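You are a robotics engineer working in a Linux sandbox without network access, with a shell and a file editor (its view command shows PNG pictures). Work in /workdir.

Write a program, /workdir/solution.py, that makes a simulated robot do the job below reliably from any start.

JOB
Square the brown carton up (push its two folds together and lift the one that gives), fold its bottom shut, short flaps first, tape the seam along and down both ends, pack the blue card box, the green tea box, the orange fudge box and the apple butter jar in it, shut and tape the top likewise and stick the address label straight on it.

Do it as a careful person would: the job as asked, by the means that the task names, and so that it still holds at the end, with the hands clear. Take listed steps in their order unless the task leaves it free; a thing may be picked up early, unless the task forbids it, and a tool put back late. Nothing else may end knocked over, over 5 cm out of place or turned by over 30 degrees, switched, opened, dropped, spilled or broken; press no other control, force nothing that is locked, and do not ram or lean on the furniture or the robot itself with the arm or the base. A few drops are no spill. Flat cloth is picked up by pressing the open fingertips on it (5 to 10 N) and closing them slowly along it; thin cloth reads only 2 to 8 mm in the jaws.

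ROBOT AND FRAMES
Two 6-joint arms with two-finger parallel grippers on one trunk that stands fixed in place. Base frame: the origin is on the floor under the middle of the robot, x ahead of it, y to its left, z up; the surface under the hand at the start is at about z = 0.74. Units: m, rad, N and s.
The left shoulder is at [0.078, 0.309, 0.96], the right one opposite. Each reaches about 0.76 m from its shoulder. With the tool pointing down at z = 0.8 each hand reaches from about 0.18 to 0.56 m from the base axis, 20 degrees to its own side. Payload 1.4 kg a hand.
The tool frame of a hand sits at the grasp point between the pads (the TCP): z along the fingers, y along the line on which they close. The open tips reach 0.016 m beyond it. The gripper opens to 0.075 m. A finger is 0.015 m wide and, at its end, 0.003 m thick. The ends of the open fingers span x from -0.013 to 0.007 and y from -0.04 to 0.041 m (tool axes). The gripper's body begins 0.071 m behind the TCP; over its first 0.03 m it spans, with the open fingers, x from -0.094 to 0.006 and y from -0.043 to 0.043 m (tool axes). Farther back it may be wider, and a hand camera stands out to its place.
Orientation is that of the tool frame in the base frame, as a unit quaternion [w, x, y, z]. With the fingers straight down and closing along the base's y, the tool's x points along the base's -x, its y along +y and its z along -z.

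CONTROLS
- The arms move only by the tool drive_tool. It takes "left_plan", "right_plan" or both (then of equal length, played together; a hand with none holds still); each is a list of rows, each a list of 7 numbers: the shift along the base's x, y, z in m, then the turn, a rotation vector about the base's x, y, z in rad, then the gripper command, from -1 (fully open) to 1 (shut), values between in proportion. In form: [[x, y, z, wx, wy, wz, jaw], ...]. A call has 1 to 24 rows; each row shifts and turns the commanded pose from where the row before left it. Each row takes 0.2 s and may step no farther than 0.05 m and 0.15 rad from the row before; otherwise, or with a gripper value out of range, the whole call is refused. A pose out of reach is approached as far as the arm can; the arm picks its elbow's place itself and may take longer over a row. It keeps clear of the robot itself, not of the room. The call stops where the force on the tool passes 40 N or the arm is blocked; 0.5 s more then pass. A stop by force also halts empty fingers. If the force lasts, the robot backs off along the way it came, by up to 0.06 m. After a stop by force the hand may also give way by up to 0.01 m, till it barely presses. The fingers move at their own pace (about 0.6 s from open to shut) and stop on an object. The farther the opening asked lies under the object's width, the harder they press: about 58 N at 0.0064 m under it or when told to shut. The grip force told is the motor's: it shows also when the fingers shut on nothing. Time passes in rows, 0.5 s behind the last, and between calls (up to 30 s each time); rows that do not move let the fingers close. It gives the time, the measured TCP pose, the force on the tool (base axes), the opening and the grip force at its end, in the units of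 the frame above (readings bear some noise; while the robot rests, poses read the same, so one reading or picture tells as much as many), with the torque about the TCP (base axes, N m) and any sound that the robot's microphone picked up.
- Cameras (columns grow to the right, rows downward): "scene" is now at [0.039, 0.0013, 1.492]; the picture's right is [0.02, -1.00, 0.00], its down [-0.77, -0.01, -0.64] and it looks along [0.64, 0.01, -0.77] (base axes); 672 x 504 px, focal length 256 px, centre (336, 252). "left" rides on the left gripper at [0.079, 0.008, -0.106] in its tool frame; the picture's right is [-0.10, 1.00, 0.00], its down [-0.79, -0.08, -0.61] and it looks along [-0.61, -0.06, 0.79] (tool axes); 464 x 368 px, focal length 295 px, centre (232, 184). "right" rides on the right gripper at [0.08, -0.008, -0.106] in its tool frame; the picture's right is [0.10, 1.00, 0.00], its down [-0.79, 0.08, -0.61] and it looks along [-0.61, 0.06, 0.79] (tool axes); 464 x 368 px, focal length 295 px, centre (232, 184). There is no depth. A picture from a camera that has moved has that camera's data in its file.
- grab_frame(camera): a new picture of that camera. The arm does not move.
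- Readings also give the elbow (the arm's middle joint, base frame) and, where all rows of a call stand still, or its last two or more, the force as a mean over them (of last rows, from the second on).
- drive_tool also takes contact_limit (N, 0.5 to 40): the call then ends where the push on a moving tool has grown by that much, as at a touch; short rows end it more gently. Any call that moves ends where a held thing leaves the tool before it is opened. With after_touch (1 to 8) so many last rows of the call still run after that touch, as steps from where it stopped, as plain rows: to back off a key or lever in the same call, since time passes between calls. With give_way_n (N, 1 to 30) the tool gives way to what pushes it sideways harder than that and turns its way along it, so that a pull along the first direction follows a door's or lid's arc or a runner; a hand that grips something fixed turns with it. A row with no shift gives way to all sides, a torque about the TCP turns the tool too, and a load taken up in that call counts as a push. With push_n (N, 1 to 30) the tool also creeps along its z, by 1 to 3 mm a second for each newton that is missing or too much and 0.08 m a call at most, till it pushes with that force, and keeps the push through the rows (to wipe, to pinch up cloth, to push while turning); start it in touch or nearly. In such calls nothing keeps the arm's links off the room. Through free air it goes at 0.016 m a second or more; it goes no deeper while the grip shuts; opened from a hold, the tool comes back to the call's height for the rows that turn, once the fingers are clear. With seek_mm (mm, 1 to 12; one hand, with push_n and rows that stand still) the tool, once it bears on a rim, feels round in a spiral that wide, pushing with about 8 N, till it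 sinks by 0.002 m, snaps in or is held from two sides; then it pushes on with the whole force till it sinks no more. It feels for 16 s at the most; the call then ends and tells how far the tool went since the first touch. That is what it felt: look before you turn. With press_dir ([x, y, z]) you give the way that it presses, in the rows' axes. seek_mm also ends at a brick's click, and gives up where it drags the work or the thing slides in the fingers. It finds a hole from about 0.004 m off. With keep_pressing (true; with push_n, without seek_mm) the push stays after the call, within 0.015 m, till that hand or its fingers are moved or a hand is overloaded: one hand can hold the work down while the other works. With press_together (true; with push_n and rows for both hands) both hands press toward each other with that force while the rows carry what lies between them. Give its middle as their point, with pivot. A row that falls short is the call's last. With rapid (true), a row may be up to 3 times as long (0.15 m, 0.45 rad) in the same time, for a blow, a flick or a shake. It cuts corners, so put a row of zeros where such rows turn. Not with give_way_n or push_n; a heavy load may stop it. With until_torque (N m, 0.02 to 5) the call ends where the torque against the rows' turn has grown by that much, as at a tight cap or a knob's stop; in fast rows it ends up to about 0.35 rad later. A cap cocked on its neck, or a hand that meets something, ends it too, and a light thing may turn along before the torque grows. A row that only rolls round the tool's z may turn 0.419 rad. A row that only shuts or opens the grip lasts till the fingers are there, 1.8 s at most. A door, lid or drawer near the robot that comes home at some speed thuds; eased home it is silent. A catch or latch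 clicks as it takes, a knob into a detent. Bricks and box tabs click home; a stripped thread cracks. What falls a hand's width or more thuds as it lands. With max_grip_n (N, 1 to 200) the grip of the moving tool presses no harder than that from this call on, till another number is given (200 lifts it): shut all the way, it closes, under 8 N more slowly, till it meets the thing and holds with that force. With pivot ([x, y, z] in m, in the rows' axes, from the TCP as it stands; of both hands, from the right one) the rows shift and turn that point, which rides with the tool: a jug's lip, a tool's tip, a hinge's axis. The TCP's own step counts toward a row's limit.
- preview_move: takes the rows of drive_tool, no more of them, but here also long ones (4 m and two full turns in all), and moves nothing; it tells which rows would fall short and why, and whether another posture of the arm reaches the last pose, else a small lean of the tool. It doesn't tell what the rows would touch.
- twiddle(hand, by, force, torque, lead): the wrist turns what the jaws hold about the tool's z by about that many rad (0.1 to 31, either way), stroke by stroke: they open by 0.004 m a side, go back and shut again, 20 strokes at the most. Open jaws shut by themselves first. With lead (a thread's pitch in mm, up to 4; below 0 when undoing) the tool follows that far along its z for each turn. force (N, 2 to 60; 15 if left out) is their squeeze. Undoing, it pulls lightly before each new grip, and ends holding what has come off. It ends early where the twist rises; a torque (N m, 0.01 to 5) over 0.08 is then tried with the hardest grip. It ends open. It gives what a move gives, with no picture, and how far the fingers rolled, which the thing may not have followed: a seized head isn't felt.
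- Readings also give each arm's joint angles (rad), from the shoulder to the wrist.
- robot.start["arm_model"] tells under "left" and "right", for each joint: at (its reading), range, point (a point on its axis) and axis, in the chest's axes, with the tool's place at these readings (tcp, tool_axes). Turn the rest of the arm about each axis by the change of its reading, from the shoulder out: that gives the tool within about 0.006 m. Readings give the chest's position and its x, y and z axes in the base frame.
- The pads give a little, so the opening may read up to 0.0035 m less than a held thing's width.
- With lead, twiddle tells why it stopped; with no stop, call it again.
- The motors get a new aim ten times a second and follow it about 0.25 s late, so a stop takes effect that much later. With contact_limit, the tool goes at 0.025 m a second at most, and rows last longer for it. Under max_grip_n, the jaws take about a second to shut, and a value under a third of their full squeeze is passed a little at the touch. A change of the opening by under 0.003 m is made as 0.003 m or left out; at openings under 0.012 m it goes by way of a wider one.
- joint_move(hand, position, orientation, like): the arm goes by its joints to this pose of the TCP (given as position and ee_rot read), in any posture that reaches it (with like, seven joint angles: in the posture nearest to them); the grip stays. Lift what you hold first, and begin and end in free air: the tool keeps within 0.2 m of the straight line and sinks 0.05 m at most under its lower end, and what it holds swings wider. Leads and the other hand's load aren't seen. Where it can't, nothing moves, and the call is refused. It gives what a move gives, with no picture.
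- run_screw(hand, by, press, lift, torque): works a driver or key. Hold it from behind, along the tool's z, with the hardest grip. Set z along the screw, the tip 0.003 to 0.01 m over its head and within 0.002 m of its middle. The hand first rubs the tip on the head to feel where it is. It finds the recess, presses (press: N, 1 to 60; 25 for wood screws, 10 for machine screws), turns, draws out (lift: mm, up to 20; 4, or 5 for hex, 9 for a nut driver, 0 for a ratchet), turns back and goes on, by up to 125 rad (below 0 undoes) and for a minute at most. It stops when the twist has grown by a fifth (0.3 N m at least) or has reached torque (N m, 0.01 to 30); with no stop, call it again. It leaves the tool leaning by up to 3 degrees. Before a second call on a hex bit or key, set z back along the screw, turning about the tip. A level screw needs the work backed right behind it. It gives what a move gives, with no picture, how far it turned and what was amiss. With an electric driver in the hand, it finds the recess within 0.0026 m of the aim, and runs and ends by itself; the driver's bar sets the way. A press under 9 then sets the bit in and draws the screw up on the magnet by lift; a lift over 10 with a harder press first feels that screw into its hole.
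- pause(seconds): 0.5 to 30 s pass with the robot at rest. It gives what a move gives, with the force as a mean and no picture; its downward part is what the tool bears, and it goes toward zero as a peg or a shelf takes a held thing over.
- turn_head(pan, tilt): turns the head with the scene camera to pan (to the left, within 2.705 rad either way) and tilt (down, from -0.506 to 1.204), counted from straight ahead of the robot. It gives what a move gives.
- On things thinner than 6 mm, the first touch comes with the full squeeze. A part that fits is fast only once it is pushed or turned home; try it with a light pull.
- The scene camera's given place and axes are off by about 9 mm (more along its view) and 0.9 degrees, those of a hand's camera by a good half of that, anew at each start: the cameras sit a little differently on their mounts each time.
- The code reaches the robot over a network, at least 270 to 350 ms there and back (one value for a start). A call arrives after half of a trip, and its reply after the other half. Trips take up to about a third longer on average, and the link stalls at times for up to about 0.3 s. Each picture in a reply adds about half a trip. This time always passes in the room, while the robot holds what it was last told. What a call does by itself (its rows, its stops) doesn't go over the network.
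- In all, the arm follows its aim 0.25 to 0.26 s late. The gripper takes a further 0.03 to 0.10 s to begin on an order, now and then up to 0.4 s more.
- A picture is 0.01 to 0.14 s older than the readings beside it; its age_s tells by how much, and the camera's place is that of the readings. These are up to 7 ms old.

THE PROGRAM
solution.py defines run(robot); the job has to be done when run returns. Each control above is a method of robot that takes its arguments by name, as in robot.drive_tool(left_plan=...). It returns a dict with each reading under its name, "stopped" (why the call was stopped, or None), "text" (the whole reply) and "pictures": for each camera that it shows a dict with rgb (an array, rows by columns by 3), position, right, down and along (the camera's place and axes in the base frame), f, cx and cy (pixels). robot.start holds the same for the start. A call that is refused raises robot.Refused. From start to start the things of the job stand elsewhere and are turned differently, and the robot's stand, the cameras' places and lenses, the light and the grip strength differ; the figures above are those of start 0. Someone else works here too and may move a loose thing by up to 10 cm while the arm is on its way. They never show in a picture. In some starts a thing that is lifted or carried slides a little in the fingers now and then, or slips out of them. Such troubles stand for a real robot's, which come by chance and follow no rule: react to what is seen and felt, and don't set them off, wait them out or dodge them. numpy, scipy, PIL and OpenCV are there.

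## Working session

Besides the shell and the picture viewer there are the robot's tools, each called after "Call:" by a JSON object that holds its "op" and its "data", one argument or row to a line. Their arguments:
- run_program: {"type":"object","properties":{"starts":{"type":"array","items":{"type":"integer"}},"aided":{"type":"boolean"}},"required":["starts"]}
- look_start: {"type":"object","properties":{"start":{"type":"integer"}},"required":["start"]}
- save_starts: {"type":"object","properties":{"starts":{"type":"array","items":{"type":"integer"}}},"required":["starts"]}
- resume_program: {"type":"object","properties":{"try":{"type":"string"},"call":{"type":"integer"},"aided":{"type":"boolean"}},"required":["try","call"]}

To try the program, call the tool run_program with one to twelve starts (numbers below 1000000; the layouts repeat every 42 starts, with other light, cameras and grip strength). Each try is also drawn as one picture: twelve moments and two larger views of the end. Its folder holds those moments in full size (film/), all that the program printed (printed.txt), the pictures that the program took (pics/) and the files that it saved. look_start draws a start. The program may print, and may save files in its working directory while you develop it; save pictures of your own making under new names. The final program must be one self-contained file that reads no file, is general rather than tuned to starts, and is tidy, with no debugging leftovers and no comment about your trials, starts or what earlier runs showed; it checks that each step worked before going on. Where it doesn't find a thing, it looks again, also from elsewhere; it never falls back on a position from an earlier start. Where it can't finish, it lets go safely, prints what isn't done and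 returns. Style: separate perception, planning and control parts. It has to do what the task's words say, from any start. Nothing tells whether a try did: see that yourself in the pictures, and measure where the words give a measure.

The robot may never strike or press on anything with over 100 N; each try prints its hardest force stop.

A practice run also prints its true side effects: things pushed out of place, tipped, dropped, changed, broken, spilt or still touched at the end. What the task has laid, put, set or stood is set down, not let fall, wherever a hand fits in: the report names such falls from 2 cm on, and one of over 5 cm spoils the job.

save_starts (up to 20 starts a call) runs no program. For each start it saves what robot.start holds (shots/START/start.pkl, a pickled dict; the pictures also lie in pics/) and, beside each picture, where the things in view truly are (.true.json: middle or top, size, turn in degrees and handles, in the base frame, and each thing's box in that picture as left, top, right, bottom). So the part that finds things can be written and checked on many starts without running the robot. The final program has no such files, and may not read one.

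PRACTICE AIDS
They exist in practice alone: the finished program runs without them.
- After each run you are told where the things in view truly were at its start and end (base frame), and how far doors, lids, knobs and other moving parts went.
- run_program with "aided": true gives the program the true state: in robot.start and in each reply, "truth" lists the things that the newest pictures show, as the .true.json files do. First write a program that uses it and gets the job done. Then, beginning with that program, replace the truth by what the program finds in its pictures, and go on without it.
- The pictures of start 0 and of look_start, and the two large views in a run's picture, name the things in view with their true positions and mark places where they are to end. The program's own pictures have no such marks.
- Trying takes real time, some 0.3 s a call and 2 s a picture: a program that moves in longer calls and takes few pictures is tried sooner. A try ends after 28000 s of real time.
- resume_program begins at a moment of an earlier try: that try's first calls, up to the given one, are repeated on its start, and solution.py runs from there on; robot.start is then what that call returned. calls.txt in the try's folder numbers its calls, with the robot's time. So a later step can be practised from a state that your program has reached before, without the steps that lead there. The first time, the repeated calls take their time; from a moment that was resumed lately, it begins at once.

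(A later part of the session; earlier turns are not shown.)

```bash
cd /workdir && cat src/50_planning.py && cat src/70_control.py && cat src/hook.py build.py mock.py dv.py
```

```text
# ======================================================================================
# Planning: paths, reach and clearance
# ======================================================================================

@dataclass
class Path:
    """Course of one spot of a hand, with the tool's axes, the opening and the push at each key.

    Arrays with one more leading axis hold variants of the same course.
    """
    arm: Arm
    points: np.ndarray
    turns: np.ndarray
    gaps: np.ndarray = 0.0
    pushes: np.ndarray = (0, 0, 0)
    spot: np.ndarray = tuple(TIP)
    held: np.ndarray = None             # balls, in the tool frame, round what the hand holds
    cost: float = 0.0

    def __post_init__(self):
        self.spot = np.asarray(self.spot, float)
        shape = np.broadcast_shapes((1,), np.shape(self.points)[:-1], np.shape(self.turns)[:-2],
                                    np.shape(self.gaps), np.shape(self.pushes)[:-1])
        for name, tail in (('points', (3,)), ('turns', (3, 3)), ('gaps', ()), ('pushes', (3,))):
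            setattr(self, name, np.broadcast_to(np.asarray(getattr(self, name), float), shape + tail))

    def __len__(self):
        return len(self.points)

    def __getitem__(self, keys):
        return replace(self, points=self.points[keys], turns=self.turns[keys],
                       gaps=self.gaps[keys], pushes=self.pushes[keys])

    def __add__(self, later):
        """This course and then a later one, both told by the later one's spot."""
        first = replace(self, points=self.tcp() + self.turns @ later.spot)
        return replace(later, **{name: np.concatenate([getattr(first, name), getattr(later, name)])
                                 for name in ('points', 'turns', 'gaps', 'pushes')})

    def tcp(self):
        return self.points - self.turns @ self.spot

    def shifted(self, shift, **changes):
        return replace(self, points=self.points + shift, **changes)

    def joints(self):
        return self.arm.solve(self.tcp(), self.turns)

    def aims(self):
        """Joint angles to command so that the soft joints give the pushes, and their margin."""
        joints, margin = self.joints()
        if self.pushes.any():
            joints = joints + turned(self.arm.jacobian(joints, self.spot), self.pushes) / Arm.STIFFNESS
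            margin = np.minimum(margin, np.minimum(joints - Arm.LOW, Arm.HIGH - joints).min(-1))
        return joints, margin

    def steps(self, step):
        """How many rows each leg between two keys needs."""
        return np.ceil(np.max([length(np.diff(self.points, axis=0)) / step,
                               length(turn_between(self.turns[:-1], self.turns[1:])) / min(0.13, 8 * step),
                               length(np.diff(self.pushes, axis=0)) / 2.5,
                               np.ones(len(self) - 1)], 0) - 1e-6).astype(int)

    def divided(self, counts):
        """The course after its first key, with each leg cut into so many equal parts."""
        leg = np.repeat(np.arange(len(counts)), counts)
        part = np.concatenate([np.arange(1, n + 1) / n for n in counts])[:, None]
        swing = turn_between(self.turns[leg], self.turns[leg + 1]) * part

        def between(values):
            return values[leg] + (values[leg + 1] - values[leg]) * part
        return replace(self, points=between(self.points), turns=turn_of(swing) @ self.turns[leg],
                       gaps=between(self.gaps[:, None])[:, 0], pushes=between(self.pushes))

    def swept(self):
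        """Balls (x, y, z, radius) that the arm fills along the course."""
        centres, radii = self.arm.balls(self.joints()[0], self.gaps.max(), self.held)
        return np.c_[centres.reshape(-1, 3), np.tile(radii, len(self))]


def choices(*values):
    """Every combination of the values given, as columns that broadcast against a path's keys."""
    return np.array(list(itertools.product(*values)), float).T[..., None]


@dataclass
class Room:
    """What an arm has to keep clear of. Finger ends and held things may meet the touched boxes."""
    boxes: list
    touched: list = ()
    balls: np.ndarray = None

    MARGIN = 0.03

    def touching(self, *boxes):
        return replace(self, touched=[*self.touched, *boxes])

    def beside(self, path):
        """The room with the other arm on the given path."""
        return replace(self, balls=path.swept())

    def clearance(self, arm, joints, gap=0.0, held=None):
        centres, radii = arm.balls(joints, gap, held)
        shy = np.ones(len(radii), bool)
        shy[:FINGER_BALLS] = shy[len(HAND):len(radii) - 10] = False
        least = np.full(centres.shape[:-2], 1.0)
        for boxes, some in (([PLATFORM, TRUNK, *self.boxes], slice(None)), (self.touched, shy)):
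            for box in boxes:
                least = np.minimum(least, (box.distance(centres[..., some, :]) - radii[some]).min(-1))
        if self.balls is not None:
            flat = centres.reshape(-1, 3)
            near = self.balls[((self.balls[:, :3] > flat.min(0) - 0.12)
                               & (self.balls[:, :3] < flat.max(0) + 0.12)).all(1)]
            apart = np.full(len(flat), 1.0)
            for radius in np.unique(near[:, 3]):
                tree = cKDTree(near[near[:, 3] == radius, :3])
                apart = np.minimum(apart, tree.query(flat, distance_upper_bound=0.15)[0] - radius)
            least = np.minimum(least, (apart.reshape(centres.shape[:-1]) - radii).min(-1) - 0.008)
        return least

    def best(self, variants, costs=0.0):
        """The variant of a path that is best in reach, clearance and its own cost."""
        if variants.points.ndim == 2:
            variants = variants[None]
        joints, margin = variants.joints()[0], variants.aims()[1].min(-1)
        costs = np.ravel(costs) + 4 * np.maximum(1 - margin / 0.25, 0) ** 2
        order = [i for i in np.argsort(costs) if margin[i] > 0.02]
        choice, lowest = None, np.inf
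        for some in (order[i:i + 40] for i in range(0, len(order), 40)):
            if costs[some[0]] >= lowest:
                break
            clear = self.clearance(variants.arm, joints[some], variants.gaps.max(), variants.held).min(-1)
            total = np.where(clear > 0, costs[some] + 6 * np.maximum(1 - clear / self.MARGIN, 0) ** 2, np.inf)
            if total.min() < lowest:
                choice, lowest = some[total.argmin()], total.min()
        if choice is None:
            raise Setback(f'the {variants.arm.name} hand has no {"room" if order else "reach"} for the move')
        return replace(variants[choice], cost=lowest)

    def route(self, arm, start, goal, gap, held):
        """Postures, ending with the goal, between which the arm can go straight in joint space."""
        weights = V(0.4, 0.4, 0.3, 0.22, 0.18, 0.12)
        ends = np.array([start, goal])
        at_ends = self.clearance(arm, ends, gap, held) - 0.002

        def apart(first, second):
            return length((first - second) * weights)

        def free(first, second):
            first, second = np.broadcast_arrays(np.atleast_2d(first), np.atleast_2d(second))
            parts = np.linspace(0, 1, int(apart(first, second).max() / 0.02) + 3)[:, None]
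            postures = first[:, None] + (second - first)[:, None] * parts
            wanted = np.minimum(self.MARGIN, (at_ends + 0.15 * apart(postures[..., None, :], ends)).min(-1))
            return (self.clearance(arm, postures, gap, held) >= wanted).all(-1)

        if free(start, goal)[0]:
            return [goal]
        random = np.random.default_rng(0)
        for spread in (0.25, 0.45, 0.7, 0.7):
            vias = start + (goal - start) * random.uniform(-0.2, 1.2, (160, 1)).clip(0, 1)
            vias = vias + spread * (random.normal(size=(160, 6)) - V(0, 0.6, 0.3, 0, 0, 0))
            vias = vias.clip(Arm.LOW + (0.1, 0.5, 0.5, 0.1, 0.4, 0.1), Arm.HIGH - (0.1, 0.1, 0.3, 0.1, 0.4, 0.1))
            vias = vias[(arm.solve(*arm.chain(vias)[:2])[1] > 0.05)
                        & (self.clearance(arm, vias, gap, held) > self.MARGIN)][:60]
            if not len(vias):
                continue
            first, last = vias[free(start, vias)], vias[free(goal, vias)]
            ways = apart(start, first)[:, None] + apart(first[:, None], last) + apart(last, goal)
            i, j = np.unravel_index(np.argsort(ways, None)[:60], ways.shape)
            for k in np.flatnonzero(free(first[i], last[j]))[:1] if len(i) else ():
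                return [first[i[k]], last[j[k]], goal]
        raise Setback(f'the {arm.name} arm finds no free way')


# ======================================================================================
# Control
# ======================================================================================

class Driver:
    """Moves the arms along paths. A push is made by aiming beyond the place with the soft joints."""

    def __init__(self, robot):
        self.robot = robot
        self.reading = dict(robot.start)
        self.heard = []
        self.aim, self.key, self.bias, self.give = {}, {}, {}, {}
        self.load = dict.fromkeys(ARMS)         # weight and its centre in the tool frame
        for arm in ARMS:
            self.restart(arm, self.gap(arm))

    def joints(self, arm):
        return np.array(self.reading[f'{arm.name}_joint angles'])[[0, 1, 3, 4, 5, 6]]

    def pose(self, arm):
        w, x, y, z = self.reading[f'{arm.name}_ee_rot']
        return Frame(V(*self.reading[f'{arm.name}_position']), Rotation.from_quat([x, y, z, w]).as_matrix())

    def gap(self, arm):
        return self.reading[f'{arm.name}_finger_gap']

    def where(self, arm, spot=TIP):
        return self.pose(arm).place(spot)

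    def here(self, arm):
        """The hand's measured pose as a path of one key."""
        key, pose = self.key[arm], self.pose(arm)
        return replace(key, points=pose.place(key.spot), turns=pose.axes, pushes=NIL)

    def error(self, arm):
        """From where the hand's spot is to where it should be."""
        key = self.key[arm]
        return key.points[0] - self.where(arm, key.spot)

    def restart(self, arm, gap, held=None):
        pose = self.pose(arm)
        self.aim[arm] = pose
        self.key[arm] = Path(arm, pose.place(TIP), pose.axes, gap, held=held)
        self.bias[arm] = self.give[arm] = NIL

    def call(self, name, **arguments):
        try:
            reply = getattr(self.robot, name)(**arguments)
        except self.robot.Refused as refusal:
            raise Setback(f'{name} was refused: {refusal}') from None
        self.reading.update(reply)
        if reply.get('heard'):
            self.heard.append(reply['heard'])
        return reply

    def pause(self, seconds):
        self.call('pause', seconds=seconds)

    def command(self, paths, **options):
        """Send the keys of the paths, which are close together, as rows."""
        courses = {}
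        for path in paths:
            arm = path.arm
            joints = replace(path, pushes=path.pushes + self.bias[arm]).aims()[0]
            if self.load[arm]:
                weight, centre = self.load[arm]
                joints = joints + weight * arm.jacobian(path.joints()[0], centre)[..., 2] / Arm.STIFFNESS
            tcp, turns = arm.chain(joints.clip(Arm.LOW + (0.02, 0.02, 0.4, 0.02, 0.1, 0.02), Arm.HIGH - 0.02))[:2]
            courses[arm] = (Path(arm, self.aim[arm].origin, self.aim[arm].axes, path.gaps[0], spot=NIL)
                            + Path(arm, tcp, turns, path.gaps, spot=NIL))
        counts = np.max([course.steps(0.048) for course in courses.values()], 0)
        courses = {arm: course[:1] + course.divided(counts) for arm, course in courses.items()}
        for first in range(0, counts.sum(), 24):
            plans = {}
            for arm, course in courses.items():
                part = course[first:first + 25]
                plans[f'{arm.name}_plan'] = np.c_[np.diff(part.points, axis=0),
                                                  turn_between(part.turns[:-1], part.turns[1:]),
                                                  np.clip(1 - 2 * part.gaps[1:] / OPEN, -1, 1)].tolist()
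            reply = self.call('drive_tool', **plans, **options)
            for arm, course in courses.items():
                last = min(first + 24, len(course) - 1)
                self.aim[arm] = Frame(course.points[last], course.turns[last])
            if reply['stopped'] or 'out of reach' in reply['text']:
                for path in paths:
                    self.restart(path.arm, self.key[path.arm].gaps[0], path.held)
                raise Setback(reply['stopped'] or 'an arm fell short')
        for path in paths:
            self.key[path.arm] = path[-1:].shifted(-self.give[path.arm])

    def follow(self, *paths, step=0.02, every=200, steer=(), press=(), guard=None):
        """Go along the paths together, looking at the readings after every so many rows.

        Arms in steer are brought back to their paths. Arms in press are steered across their push
        and go along it as far as it takes to keep it up. A lag over guard ends the move.
        """
        courses = [self.key[path.arm] + path for path in paths]
        if any(course[1:].joints()[1].min() < -0.02 for course in courses):
            raise Setback('the move is out of reach')
        counts = np.max([course.steps(step) for course in courses], 0)
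        courses = [course.divided(counts) for course in courses]
        for first in range(0, counts.sum(), every):
            self.command([course[first:first + every].shifted(self.give[course.arm]) for course in courses])
            for path in paths:
                if guard and length(self.error(path.arm)) > guard:
                    raise Setback(f'the {path.arm.name} hand met something')
                if path.arm in steer or path.arm in press:
                    self.correct(path.arm, path.arm in press)

    def correct(self, arm, pressing=False):
        key, error = self.key[arm], self.error(arm)
        directions = np.eye(3)
        self.give[arm] = NIL
        if pressing and length(key.pushes[0]) > 1:
            normal, *across = np.linalg.svd(key.pushes)[2]
            directions = np.array(across)
            self.give[arm] = -normal * np.clip(error @ normal, -0.025, 0.025)
        jacobian = arm.jacobian(self.joints(arm), key.spot) @ directions.T
        softness = jacobian.T @ (jacobian / Arm.STIFFNESS[:, None])
        bias = self.bias[arm] + 0.6 * np.linalg.solve(softness, directions @ error) @ directions
        self.bias[arm] = bias * min(1, (4 if pressing else 7) / max(length(bias), 1e-9))

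    def settle(self, *arms, within=0.0015, tries=5):
        """Work off what friction leaves between free hands and their places."""
        for _ in range(tries):
            off = [arm for arm in arms if length(self.error(arm)) > within]
            if not off:
                break
            for arm in off:
                self.correct(arm)
            self.command([self.key[arm] for arm in off])

    def relax(self, *arms):
        """Stop pushing and stay where the hands are."""
        for arm in arms:
            self.bias[arm] = self.give[arm] = NIL
            self.key[arm] = replace(self.here(arm), pushes=self.key[arm].pushes)
        self.follow(*[self.here(arm) for arm in arms])

    def grip(self, arm, gap, force=200):
        """Move the fingers alone and tell the opening that they come to."""
        self.key[arm] = replace(self.key[arm], gaps=gap)
        jaw = float(np.clip(1 - 2 * gap / OPEN, -1, 1))
        self.call('drive_tool', **{f'{arm.name}_plan': [[0] * 6 + [jaw]]}, max_grip_n=force)
        return self.gap(arm)

    def travel(self, path, room):
        """Go through free air to the first key of a path."""
        arm, goal = path.arm, replace(path[:1], pushes=NIL)
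        room = room.beside(self.here(other(arm)))
        gap = max(goal.gaps[0], self.gap(arm)) if goal.held is None else self.gap(arm)
        postures = [self.joints(arm), *room.route(arm, self.joints(arm), goal.joints()[0][0], gap, goal.held)]
        stride = 0.11 if goal.held is None else 0.07
        joints = np.concatenate([[*np.linspace(a, b, int(np.abs(b - a).max() / stride) + 2)[1:], b]
                                 for a, b in zip(postures, postures[1:])])
        tcp, turns = arm.chain(joints)[:2]
        self.bias[arm] = self.give[arm] = NIL
        self.command([replace(goal, points=tcp + turns @ goal.spot, turns=turns)])
        pose, aim = self.pose(arm), self.aim[arm]
        off, skew = pose.origin - tcp[-1], turn_between(turns[-1], pose.axes)
        if goal.held is None and length(off) < 0.04:
            share = 0.9 if length(off) > 0.008 or length(skew) > 0.06 else 0.3
            self.aim[arm] = Frame(aim.origin + share * off, turn_of(share * skew) @ aim.axes)


import pickle,base64,zlib,time
np.set_printoptions(precision=3,suppress=True,linewidth=200)
CHECK=None
class Dev:
    def __init__(s,robot):
        s.robot=robot; s.start=robot.start; s.Refused=robot.Refused; s.n=CHECK[1] if CHECK else 0; s.log=[]; s.calls=[]; s.last=dict(robot.start); s.truth={}; s.note=''
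    def __getattr__(s,name):
        def f(**k):
            r=getattr(s.robot,name)(**k); s.n+=1; s.last.update(r)
            for t in r.get('truth') or []: s.truth[t['name']]=t
            s.calls.append((s.n,name,{a:b for a,b in r.items() if a not in('pictures','truth','text')}))
            if name=='grab_frame':
                d={a:b for a,b in s.last.items() if a not in('pictures','arm_model','text')}; p=dict(r['pictures'][k['camera']])
                p['rgb']=cv2.imencode('.png',p['rgb'])[1]; d.update(pic=p,camera=k['camera'],n=s.n,note=s.note); s.log.append(d)
            return r
        return f
    def save(s):
        pickle.dump(s.log,open('log.pkl','wb')); pickle.dump(s.calls,open('calls.pkl','wb'))
"""build.py [dev_file [RUN STEP]] : solution.py = src parts (+ dev hook, + checkpoint of an earlier run)"""
import sys,glob,base64,pickle
code=''.join(open(f).read() for f in sorted(glob.glob('/workdir/src/[0-9]*.py')))
open('/workdir/core.py','w').write(code)
if len(sys.argv)>1:
    code+='\n\n'+open('/workdir/src/hook.py').read()+open(sys.argv[1]).read()
    if len(sys.argv)>2:
        d=sorted(glob.glob('/workdir/runs/%s_*'%sys.argv[2]))[-1]; C=pickle.load(open(d+'/checks.pkl','rb'))
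        n,blob=C[sys.argv[3]]; code+='\nCHECK=(%r,%d,%r)\n'%(sys.argv[3],n,base64.b64encode(blob).decode()); print('resume',d.split('/')[-1],'call',n)
open('/workdir/solution.py','w').write(code); compile(code,'s','exec')
"""mock.py START: run solution.py against a kinematic stand-in"""
import sys,pickle,runpy,os,time,numpy as np
from scipy.spatial.transform import Rotation as Rot
G=runpy.run_path('/workdir/solution.py'); os.chdir('/tmp')
class Mock:
    class Refused(Exception): pass
    def __init__(s,n):
        s.start=pickle.load(open(f'/workdir/shots/{n}/start.pkl','rb')); s.t=0; s.n=0
        s.c={a:a.chain(np.array(s.start[a.name+'_joint angles'])[[0,1,3,4,5,6]])[:2] for a in G['ARMS']}; s.g={a:.075 for a in s.c}
    def rep(s):
        r={'stopped':None,'text':'','time':s.t,'pictures':s.start['pictures']}; s.n+=1
        for a,(p,R) in s.c.items():
            q,m=a.solve(p,R); x,y,z,w=Rot.from_matrix(R).as_quat(); h=a.name
            r.update({h+'_position':p,h+'_ee_rot':[w,x,y,z],h+'_joint angles':np.insert(q,2,0),h+'_finger_gap':s.g[a]})
        return r
    def drive_tool(s,left_plan=None,right_plan=None,**k):
        for a,pl in zip(G['ARMS'],(left_plan,right_plan)):
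            for row in pl or []:
                assert np.linalg.norm(row[:3])<=.05 and np.linalg.norm(row[3:6])<=.15,row
                p,R=s.c[a]; s.c[a]=p+row[:3],Rot.from_rotvec(row[3:6]).as_matrix()@R; s.g[a]=.0375*(1-row[6])
                if a.solve(*s.c[a])[1]<-.01: print('IK',a.name,a.solve(*s.c[a]))
        s.t+=.2*len(left_plan or right_plan)+.9; return s.rep()
    def __getattr__(s,n): return lambda **k:s.rep()
if __name__=='__main__':
    for n in sys.argv[1:]:
        t=time.time(); m=Mock(n); G['run'](m); print(m.n,'calls',round(time.time()-t,1),'s')
import pickle,glob,cv2,numpy as np
def logs(run,start='*'):
    for d in sorted(glob.glob(f'/workdir/runs/{run}_start{start}'),key=lambda d:int(d.split('start')[1])):
        try: L=pickle.load(open(d+'/log.pkl','rb'))
        except FileNotFoundError: continue
        for e in L: e['pic']['rgb']=cv2.imdecode(e['pic']['rgb'],1); e['T']={t['name']:t for t in e.get('truth') or []}
        yield int(d.split('start')[1]),L
def mont(ims,c,name='a'):
    ims=list(ims)
    while len(ims)%c: ims.append(ims[0]*0)
    cv2.imwrite(f'/workdir/v/{name}.png',np.vstack([np.hstack(ims[i:i+c]) for i in range(0,len(ims),c)])[...,::-1])
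```

```bash
cd /workdir && cat lib.py | head -150; cat s1.py; cat s2.py
```

```text
import numpy as np, pickle, cv2
from scipy.spatial.transform import Rotation as Rot
np.set_printoptions(precision=4,suppress=True,linewidth=200)
J=[0,1,3,4,5,6]
def rotv(v):
    v=np.asarray(v,float); a=np.linalg.norm(v)
    if a<1e-12: return np.eye(3)
    k=v/a; K=np.array([[0,-k[2],k[1]],[k[2],0,-k[0]],[-k[1],k[0],0]])
    return np.eye(3)+np.sin(a)*K+(1-np.cos(a))*K@K
def logr(R): return Rot.from_matrix(R).as_rotvec()
def q2R(q): return Rot.from_quat([q[1],q[2],q[3],q[0]]).as_matrix()
def R2q(R):
    q=Rot.from_matrix(R).as_quat(); return [float(q[3]),float(q[0]),float(q[1]),float(q[2])]
def Rx(d): return rotv([np.radians(d),0,0])
def Ry(d): return rotv([0,np.radians(d),0])
def Rz(d): return rotv([0,0,np.radians(d)])
DOWN=np.diag([-1.,1,-1])
def V(*a): return np.array(a,float)
class Arm:
    def __init__(s,side):
        y=0.3*side
        s.at=V(0,0,np.pi/2,0,np.pi/2,0)
        s.rng=np.array([[-2.58309,3.01942],[-1.53589,2.05949],[0.03491,3.05433],[-1.53589,1.53589],[0.03491,3.10669],[-2.05949,2.05949]])
        s.pt=np.array([[.06,y,.919],[.08,y,.96],[.08,y,1.224],[.325,y,1.284],[.399,y,1.3236],[.4343,y,1.284]])
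        s.ax=np.array([[0,0,-side],[0,1,0],[0,1,0],[0,1,0],[0,0,side],[-side,0,0]],float)
        s.tcp=V(.5653,y,1.2401); s.R=np.array([[0,0,1.],[0,1,0],[-1,0,0]])
    def fk(s,q,full=False):
        R=np.eye(3); t=np.zeros(3); P=[];A=[]
        for i in range(6):
            p=R@s.pt[i]+t; a=R@s.ax[i]; P.append(p);A.append(a)
            Q=rotv(a*(q[i]-s.at[i])); R=Q@R; t=Q@(t-p)+p
        p=R@s.tcp+t
        return (p,R@s.R,np.array(P),np.array(A)) if full else (p,R@s.R)
    def ik(s,p,R,q0,it=60):
        q=np.array(q0,float)
        for _ in range(it):
            pp,RR,P,A=s.fk(q,True)
            e=np.r_[p-pp,0.3*logr(R@RR.T)]
            if np.linalg.norm(e)<1e-4: break
            Jm=np.vstack([np.cross(A,pp-P).T,0.3*A.T])
            dq=Jm.T@np.linalg.solve(Jm@Jm.T+1e-4*np.eye(6),e)
            dq*=min(1,0.4/np.abs(dq).max())
            q=np.clip(q+dq,s.rng[:,0],s.rng[:,1])
        return q,np.linalg.norm(e)
def hand_balls(gap=0.0):
    B=[]
    for sy in(-1,1):
        g=sy*gap/2
        B+=[(0,g+sy*.001,.013,.004),(-.002,g+sy*.003,-.003,.007),(-.004,g+sy*.005,-.022,.01),(-.005,g+sy*.009,-.042,.012),(-.028,g+sy*.008,-.048,.012),(-.006,g+sy*.011,-.06,.013),(-.035,g+sy*.011,-.062,.012),(-.062,g+sy*.011,-.066,.01)]
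        for x in(-.009,-.044,-.079): B+=[(x,sy*.03,-.086,.017),(x,sy*max(.01,gap/2+.016),-.08,.012)]
    B+=[(-.079,0,-.086,.017),(-.009,0,-.086,.017),(-.044,0,-.115,.032),(-.044,0,-.15,.032),(.085,0,-.11,.022),(.045,0,-.115,.009),(.015,0,-.115,.009)]
    return np.array(B)
def arm_balls(h,q,gap=0.0):
    p,R,P,A=ARM[h].fk(q,True); B=hand_balls(gap)
    out=[np.c_[p+B[:,:3]@R.T,B[:,3]]]
    e=P[3]-P[2]; n=np.cross(e,A[2]); n/=np.linalg.norm(n)
    out.append([[*P[4],.035],[*P[3],.04],[*(P[3]+P[4])/2,.035],[*P[2],.05]]+[[*(P[2]+e*t+n*.055*(1-t)),.04] for t in(.15,.35,.55,.75)]+[[*(P[1]+(P[2]-P[1])*t),.04] for t in(.4,.7)])
    return np.vstack(out)
def plat_clear(B):
    d=np.maximum(B[:,:3]-V(.16,.45,.893),V(-.3,-.45,.75)-B[:,:3]); return (np.linalg.norm(np.maximum(d,0),axis=1)-B[:,3]).min()
def ball_dist(A,B): return (np.linalg.norm(A[:,None,:3]-B[None,:,:3],axis=2)-A[:,None,3]-B[None,:,3]).min()
ARM={'left':Arm(1),'right':Arm(-1)}
L,Rr='left','right'
TIP=V(0,0,0.016); KP=V(80,80,80,10,10,10)
def T(p,R,jaw=None): return (np.array(p,float)-R@TIP,R,jaw)
def push_est(h,cmd,q,at=TIP):
    qc,_=ARM[h].ik(*cmd,q); p,R,P,A=ARM[h].fk(q,True)
    return np.linalg.lstsq(np.cross(A,p+R@at-P)/KP[:,None],qc-q,rcond=None)[0]
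RESUME={}
class Bot:
    def __init__(s,robot):
        s.robot=robot; s.r=robot.start; s.log=[]; s.lax=False; s.load={}; s.calls=[]; s.truth={}
        s.jaw={h:(1 if s.r[h+'_finger_force']>2 else 1-2*min(1,s.r[h+'_finger_gap']/.075)) for h in ARM}
        s.note(s.r); s.cmd={h:(s.p(h),s.R(h)) for h in ARM}
        for h,v in RESUME.items(): s.cmd[h]=(np.array(v[0]),np.array(v[1])); s.jaw[h]=v[2]
    def rec(s,r): s.calls.append((dict(s.cmd),{k:v for k,v in r.items() if k not in('pictures','text')},dict(s.jaw))); pickle.dump(s.calls,open('calls.pkl','wb'))
    def note(s,r):
        s.r={**s.r,**r}
        for t in r.get('truth') or []: s.truth[t['name']]=t
        return r
    def p(s,h): return np.array(s.r[h+'_position'])
    def R(s,h): return q2R(s.r[h+'_ee_rot'])
    def q(s,h): return np.array(s.r[h+'_joint angles'])[J]
    def F(s,h): return np.array(s.r[h+'_force'])
    def gap(s,h): return s.r[h+'_finger_gap']
    def rows(s,paths,**kw):
        """paths: hand -> list of (p,R,jaw)"""
        n=max(len(v) for v in paths.values())
        for i in range(0,n,24):
            a={}
            for h,path in paths.items():
                p,R=s.cmd[h]; rows=[]; q=s.q(h); warned=False
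                for pp,RR,j in path[i:i+24]:
                    d=pp-p; w=logr(RR@R.T)
                    k=min(1,0.0499/max(1e-9,np.linalg.norm(d)),0.149/max(1e-9,np.linalg.norm(w)))
                    d=d*k;w=w*k
                    rows.append([*map(float,d),*map(float,w),float(j)]); p,R=p+d,rotv(w)@R; s.jaw[h]=j
                    q,e=ARM[h].ik(p,R,q)
                    if e>0.002 and not warned: print('  IK',h,np.round(p,3),np.round(q,2),round(e,3)); warned=True
                a[h+'_plan']=rows; s.cmd[h]=(p,R)
            r=s.note(s.robot.drive_tool(**a,**kw))
            s.rec(r)
            if r.get('heard') not in(None,'rip'): print('  SND',r['heard'])
            if r['stopped'] or 'short' in r['text']:
                print('  STOP',(r['stopped'] or [l for l in r['text'].split('\n') if 'short' in l][0])[:250])
                for h in paths: s.cmd[h]=(s.p(h),s.R(h))
                s.rec(r)
                if not kw.get('contact_limit') and not s.lax: raise SystemExit
                break
        return r
    def path(s,h,pts,step=0.04,astep=0.12,n=None):
        p,R=s.cmd[h]; out=[]; jaw=s.jaw[h]
        for w in pts:
            p1=p if w[0] is None else np.array(w[0],float); R1=R if w[1] is None else w[1]
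            if len(w)>2 and w[2] is not None: jaw=w[2]
            d=p1-p; a=logr(R1@R.T)
            m=n or int(max(np.linalg.norm(d)/step,np.linalg.norm(a)/astep))+1
            out+=[(p+d*k/m,rotv(a*k/m)@R,jaw) for k in range(1,m+1)]
            p,R=p1,R1
        return out
    def ff(s,h,t,F,M=(0,0,0),at=TIP):
        q,m=aik(h,t[0],t[1]); q=q if m>0 else ARM[h].ik(t[0],t[1],s.q(h))[0]; p,R,P,A=ARM[h].fk(q,True)
        tau=np.cross(A,p+R@at-P)@np.array(F,float)+A@np.array(M,float)
        if h in s.load: tau=tau+np.cross(A,p+R@s.load[h][1]-P)@V(0,0,s.load[h][0])
        return (*ARM[h].fk(q+tau/KP),t[2] if len(t)>2 else None)
    def settle(s,h,t,tol=0.001,n=4):
        for i in range(n):
            e=t[0]-s.p(h)
            if np.linalg.norm(e)<tol: break
            s.rows({h:[(s.cmd[h][0]+e,s.cmd[h][1],s.jaw[h])]})
        s.show(h,t)
    def fine(b,h,t,tol=0.0012,n=8,w=V(1,1,1)):
        b.go(h,*t,step=0.004,quiet=1)
        for i in range(n):
            e=(t[0]+t[1]@TIP-b.tip(h))*w
            if np.abs(e).max()<tol: break
            b.go(h,b.cmd[h][0]+0.7*e,step=0.002,quiet=1)
        b.show(h,t)
    def jgo(s,h,t,step=.12):
        q0,_=aik(h,*s.cmd[h]); t=s.ff(h,t,[0,0,0]); q1,m=aik(h,t[0],t[1]); assert m>0,(m,q1); n=int(np.abs(q1-q0).max()/step)+1
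        s.rows({h:s.path(h,[(*ARM[h].fk(q0+(q1-q0)*k/n),t[2]) for k in range(1,n+1)],step=.045,astep=.14)})
    def stiff(s,h,at=TIP):
        p,R,P,A=ARM[h].fk(s.q(h),True); Jv=np.cross(A,p+R@at-P); return np.linalg.inv(Jv.T@(Jv/KP[:,None]))
    def follow(s,paths,every=2,gain=.6,fmax=7,at=TIP,extra=None,log=False):
        """paths: hand -> [(pose,F)]; integrates the position error into a force"""
        X=extra or {h:np.zeros(3) for h in paths}; n=len(next(iter(paths.values())))
        for i in range(0,n,every):
            s.rows({h:s.path(h,[s.ff(h,t,F+X[h],at=at) for t,F in P[i:i+every]],n=1) for h,P in paths.items()})
            for h,P in paths.items():
                t=P[min(n,i+every)-1][0]; e=t[0]+t[1]@at-s.p(h)-s.R(h)@at
def pin(b):
    o,W=flat_pose(b); P=lambda x,y,z:o+W@V(x,y,z)
    RR=W@Rx(22)@DOWN; RL=W@Ry(-25)@Rz(-90)@Ry(-10)@DOWN; e=-.131; yp=-.02
    b.go2(T(P(e-.015,yp,.05),RL,1),T(P(e+.025,-.295,.05),RR,1))
    b.go2(b.ff(L,T(P(e-.015,yp,0),RL),[0,0,-4]),b.ff(Rr,T(P(e+.025,-.295,0),RR),[0,0,-3]),step=0.01)
    z=b.tip(L)[2]-.74
    b.fine(L,T(P(e-.008,yp,z+.006),RL),w=V(.3,.3,1))
    for i in range(4): b.go(L,b.cmd[L][0]+W@V(.005,0,.6*(.74+z+.006-b.tip(L)[2])),step=0.002,quiet=1)
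    p=b.tip(L)
    b.go(L,*b.ff(L,T([p[0],p[1],.74+z+.003],RL),W@V(1,0,-10)),step=0.004)
def square(b):
    o,W=flat_pose(b); P=lambda x,y,z:o+W@V(x,y,z); RR=W@Rx(22)@DOWN; e=-.131
    def tip(th):
        a=np.radians(th); c=P(e+.02+np.clip(th-100,0,30)*.002,-.11-.16*np.cos(a)-.0035*np.sin(a),.0035+.16*np.sin(a)-.0035*np.cos(a))
        k=np.clip((th-100)/30,0,1); c=c+W@(V(0,-.002,-.012)*(1-k)+k*.015*V(0,np.cos(a),-np.sin(a))); c[2]=max(c[2],.74)
        return c
    b.go(Rr,*T(P(e+.02,-.283,-.002),RR),step=0.004)
    b.go(Rr,*b.ff(Rr,T(P(e+.02,-.268,-.001),RR),W@V(0,6,0)),step=0.004); b.pic(Rr); b.show(L)
    dy=(W.T@(b.tip(Rr)-o))[1]+.272; print('dy',dy); o=o+W@V(0,dy,0)
    arc=lambda ts:b.rows({Rr:b.path(Rr,[b.ff(Rr,T(tip(t),RR),W@V(0,np.interp(t,[0,20,60],[6,5,1.5]),0)) for t in ts],step=.008)})
    arc([2,5,8,12,16,22]); b.pic('scene'); b.tr(); b.show(Rr)
    assert any(t['now']>10 for t in b.r['truth'] if t['name'].endswith(('left wall','right wall')))
    arc(range(25,141,5))
    b.note(b.robot.pause(seconds=6)); box_pose(b)
    b.rows({Rr:b.path(Rr,[T(tip(t),RR) for t in range(135,70,-5)],step=.02)})
    b.go(Rr,*T(b.tip(Rr)+W@V(0,-.03,.03),RR))
    b.go(L,b.p(L)+[0,0,.003],b.R(L),step=.01); b.go(L,b.p(L)+W@V(-.02,0,.03));b.go(L,b.p(L)+W@V(0,0,.18))
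    box_pose(b)
def slide(b,to):
    o,W=flat_pose(b); R=Rx(10)@DOWN; p=o+W@V(0,-.08,.012); d=V(*to,.74)-o
    b.go(Rr,*T(p+[0,0,.03],R,1),quiet=1)
    b.go(Rr,*b.ff(Rr,T(p,R),[0,0,-4]),step=0.01,quiet=1)
    b.go(Rr,*b.ff(Rr,T(p+d,R),2*d/np.linalg.norm(d)+[0,0,-4]),step=0.01,quiet=1)
    b.go(Rr,*T(p+d+[0,0,.04],R),quiet=1); b.go(Rr,*T([.35,-.45,.86],R),quiet=1)
def side_R(W,sg,roll,inw=55,lean=15):
    return W@Ry(-lean)@Rx(-sg*inw)@Rz(roll)@DOWN
def flip(b,to,F=7,r0=55):
    c,R=box_pose(b); ay=R[:,1]*np.sign(R[1,1]); ay[2]=0; ay/=np.linalg.norm(ay); W=np.c_[np.cross(ay,[0,0,1]),ay,[0,0,1]]
    def hands(c,d,roll,F=0):
        o=[]
        for h,sg in((L,1),(Rr,-1)):
            t=T(c+W@V(0,sg*(.1135+.003+d),0),side_R(W,sg,sg*roll),1)
            o.append(b.ff(h,t,W@V(0,-sg*F,0)))
        return o
    b.go2(*hands(c+[0,0,.16],.04,-r0)); b.go2(*hands(c,.03,-r0)); b.go2(*hands(c,0,-r0),step=.008)
    b.go2(*hands(c,0,-r0,F),step=.008)
    top=V(*to,.74+.175); b.go2(*hands(top,0,-r0,F),step=.015); box_pose(b)
    for r in np.linspace(-r0,r0,3)[1:]: b.go2(*hands(top,0,r,F),astep=.1); box_pose(b)
    return hands
def flipP(b,h,to,gam=25,cam=1,yaw=0):
    sg=1 if h==L else -1
    c,R=box_pose(b); ay=R[:,1]*np.sign(R[1,1]); ay[2]=0; ay/=np.linalg.norm(ay); W=np.c_[np.cross(ay,[0,0,1]),ay,[0,0,1]]
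    piv=V(c[0],c[1],.74)+W@V(.131,0,0)
    def pose(phi,piv,W,off=0,jaw=None,back=0):
        Rb=W@Ry(phi); Rp=W@Ry(max(phi,30)); R=Rp@Rz(-sg*gam)@Ry(-90)@Rz(90*sg*cam)@DOWN
        edge=piv+Rb@V(-.262,0,.165)
        return (edge+Rp@V(.012-back,0,off),R,jaw)
    b.go(h,*pose(0,piv,W,.02,-1,.07)); b.go(h,*pose(0,piv,W,.025,-1),step=.015)
    b.rows({h:b.path(h,[pose(f,piv,W,.036,-1) for f in range(0,31,5)],step=.015)}); box_pose(b)
    b.rows({h:b.path(h,[pose(30,piv,W,.036*(1-k),-1+2*k) for k in np.linspace(0,1,9)],n=1)}); b.show(h); box_pose(b)
    up=V(0,0,.012)
    b.rows({h:b.path(h,[pose(f,piv+(V(*to,.74)-W@V(.083,0,0)-piv)*(f-30)/60+up,W,0,1) for f in range(35,91,5)],step=.02)}); b.show(h); box_pose(b)
    b.go(h,b.cmd[h][0]-up,step=.005); box_pose(b)
    b.grip(h,0); b.go(h,b.cmd[h][0]+[-.004,0,.035],Ry(-12)@b.cmd[h][1]); box_pose(b)
def stand_pose(b):
    c,R=box_pose(b); ay=R[:,1]*np.sign(R[1,1]); ay[2]=0; ay/=np.linalg.norm(ay); W=np.c_[np.cross(ay,[0,0,1]),ay,[0,0,1]]
    return c+V(0,0,.051),W
def shorts(b,end=150,r=.06):
    c,W=stand_pose(b)
    def tip(h,th,off=.005,F=0):
        sg=1 if h==L else -1; a=np.radians(th)
        t=T(c+W@V(.02*min(1,max(th,0)/90),sg*(.1117-r*np.sin(a)+off*np.cos(a)),-.004+r*np.cos(a)+off*np.sin(a)),W@Ry(-15)@Rx(-sg*np.interp(th,[0,90,150],[50,38,20]))@Rz(-sg*90)@DOWN,1)
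        return b.ff(h,t,W@V(0,-sg*np.cos(a),-np.sin(a))*F)
    for h,sg in((L,1),(Rr,-1)): b.go(h,*T(c+W@V(0,sg*.15,.11),tip(h,0)[1],1),quiet=1)
    b.go2(tip(L,0,.02),tip(Rr,0,.02))
    for ths in(range(-5,91,5),range(95,end+1,5)):
        b.rows({h:b.path(h,[tip(h,t,F=np.interp(t,[0,20,150],[0,2.5,8])) for t in ths],n=1) for h in ARM}); b.show(L); b.show(Rr); box_pose(b)
    b.note(b.robot.pause(seconds=6))
    b.rows({h:b.path(h,[tip(h,t) for t in range(end,60,-10)],n=1) for h in ARM}); box_pose(b)
    b.go2(*[T(c+W@V(0,sg*.11,.11),tip(h,0)[1],1) for h,sg in((L,1),(Rr,-1))]); box_pose(b)
def longs(b):
    c,W=stand_pose(b)
    RR={L:W@Ry(-30)@Rx(-45)@Rz(-90)@DOWN,Rr:W@Ry(-22)@Rx(40)@Rz(70)@DOWN}
    def tip(h,th,r=.06,off=.005):
        sg=-1 if h==L else 1; a=np.radians(th)
        return T(c+W@V(sg*(.0817-r*np.sin(a)+off*np.cos(a)),sg*.006*np.cos(a)-sg*.02*np.sin(a)**2,r*np.cos(a)+off*np.sin(a)),RR[h],1),W@V(-sg*np.cos(a),0,-np.sin(a))*np.interp(th,[-5,5,90],[0,2.8,6])
    b.go2(T(c+W@V(-.11,.03,.11),RR[L],1),T(c+W@V(.10,0,.10),RR[Rr],1))
    b.go2(tip(L,0,.04,.02)[0],tip(Rr,0,off=.02)[0])
    b.go(L,*b.ff(L,tip(L,0,.04,.003)[0],W@V(1,0,0)),step=.005)
    b.follow({Rr:[tip(Rr,t) for t in range(-10,91,5)]},every=3,log=True); box_pose(b)
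    b.go(Rr,*b.ff(Rr,tip(Rr,90)[0],V(0,0,-12)),step=.005)
    b.go(L,*tip(L,0,.066,.012)[0],step=.01)
    b.follow({L:[tip(L,t,.064) for t in range(-10,91,5)]},every=3,log=True); box_pose(b); b.show(L); b.show(Rr)
    b.note(b.robot.pause(seconds=10))
    b.go2(*[(b.p(h)+[0,0,.07],RR[h]) for h in(L,Rr)],step=.01); box_pose(b)
```

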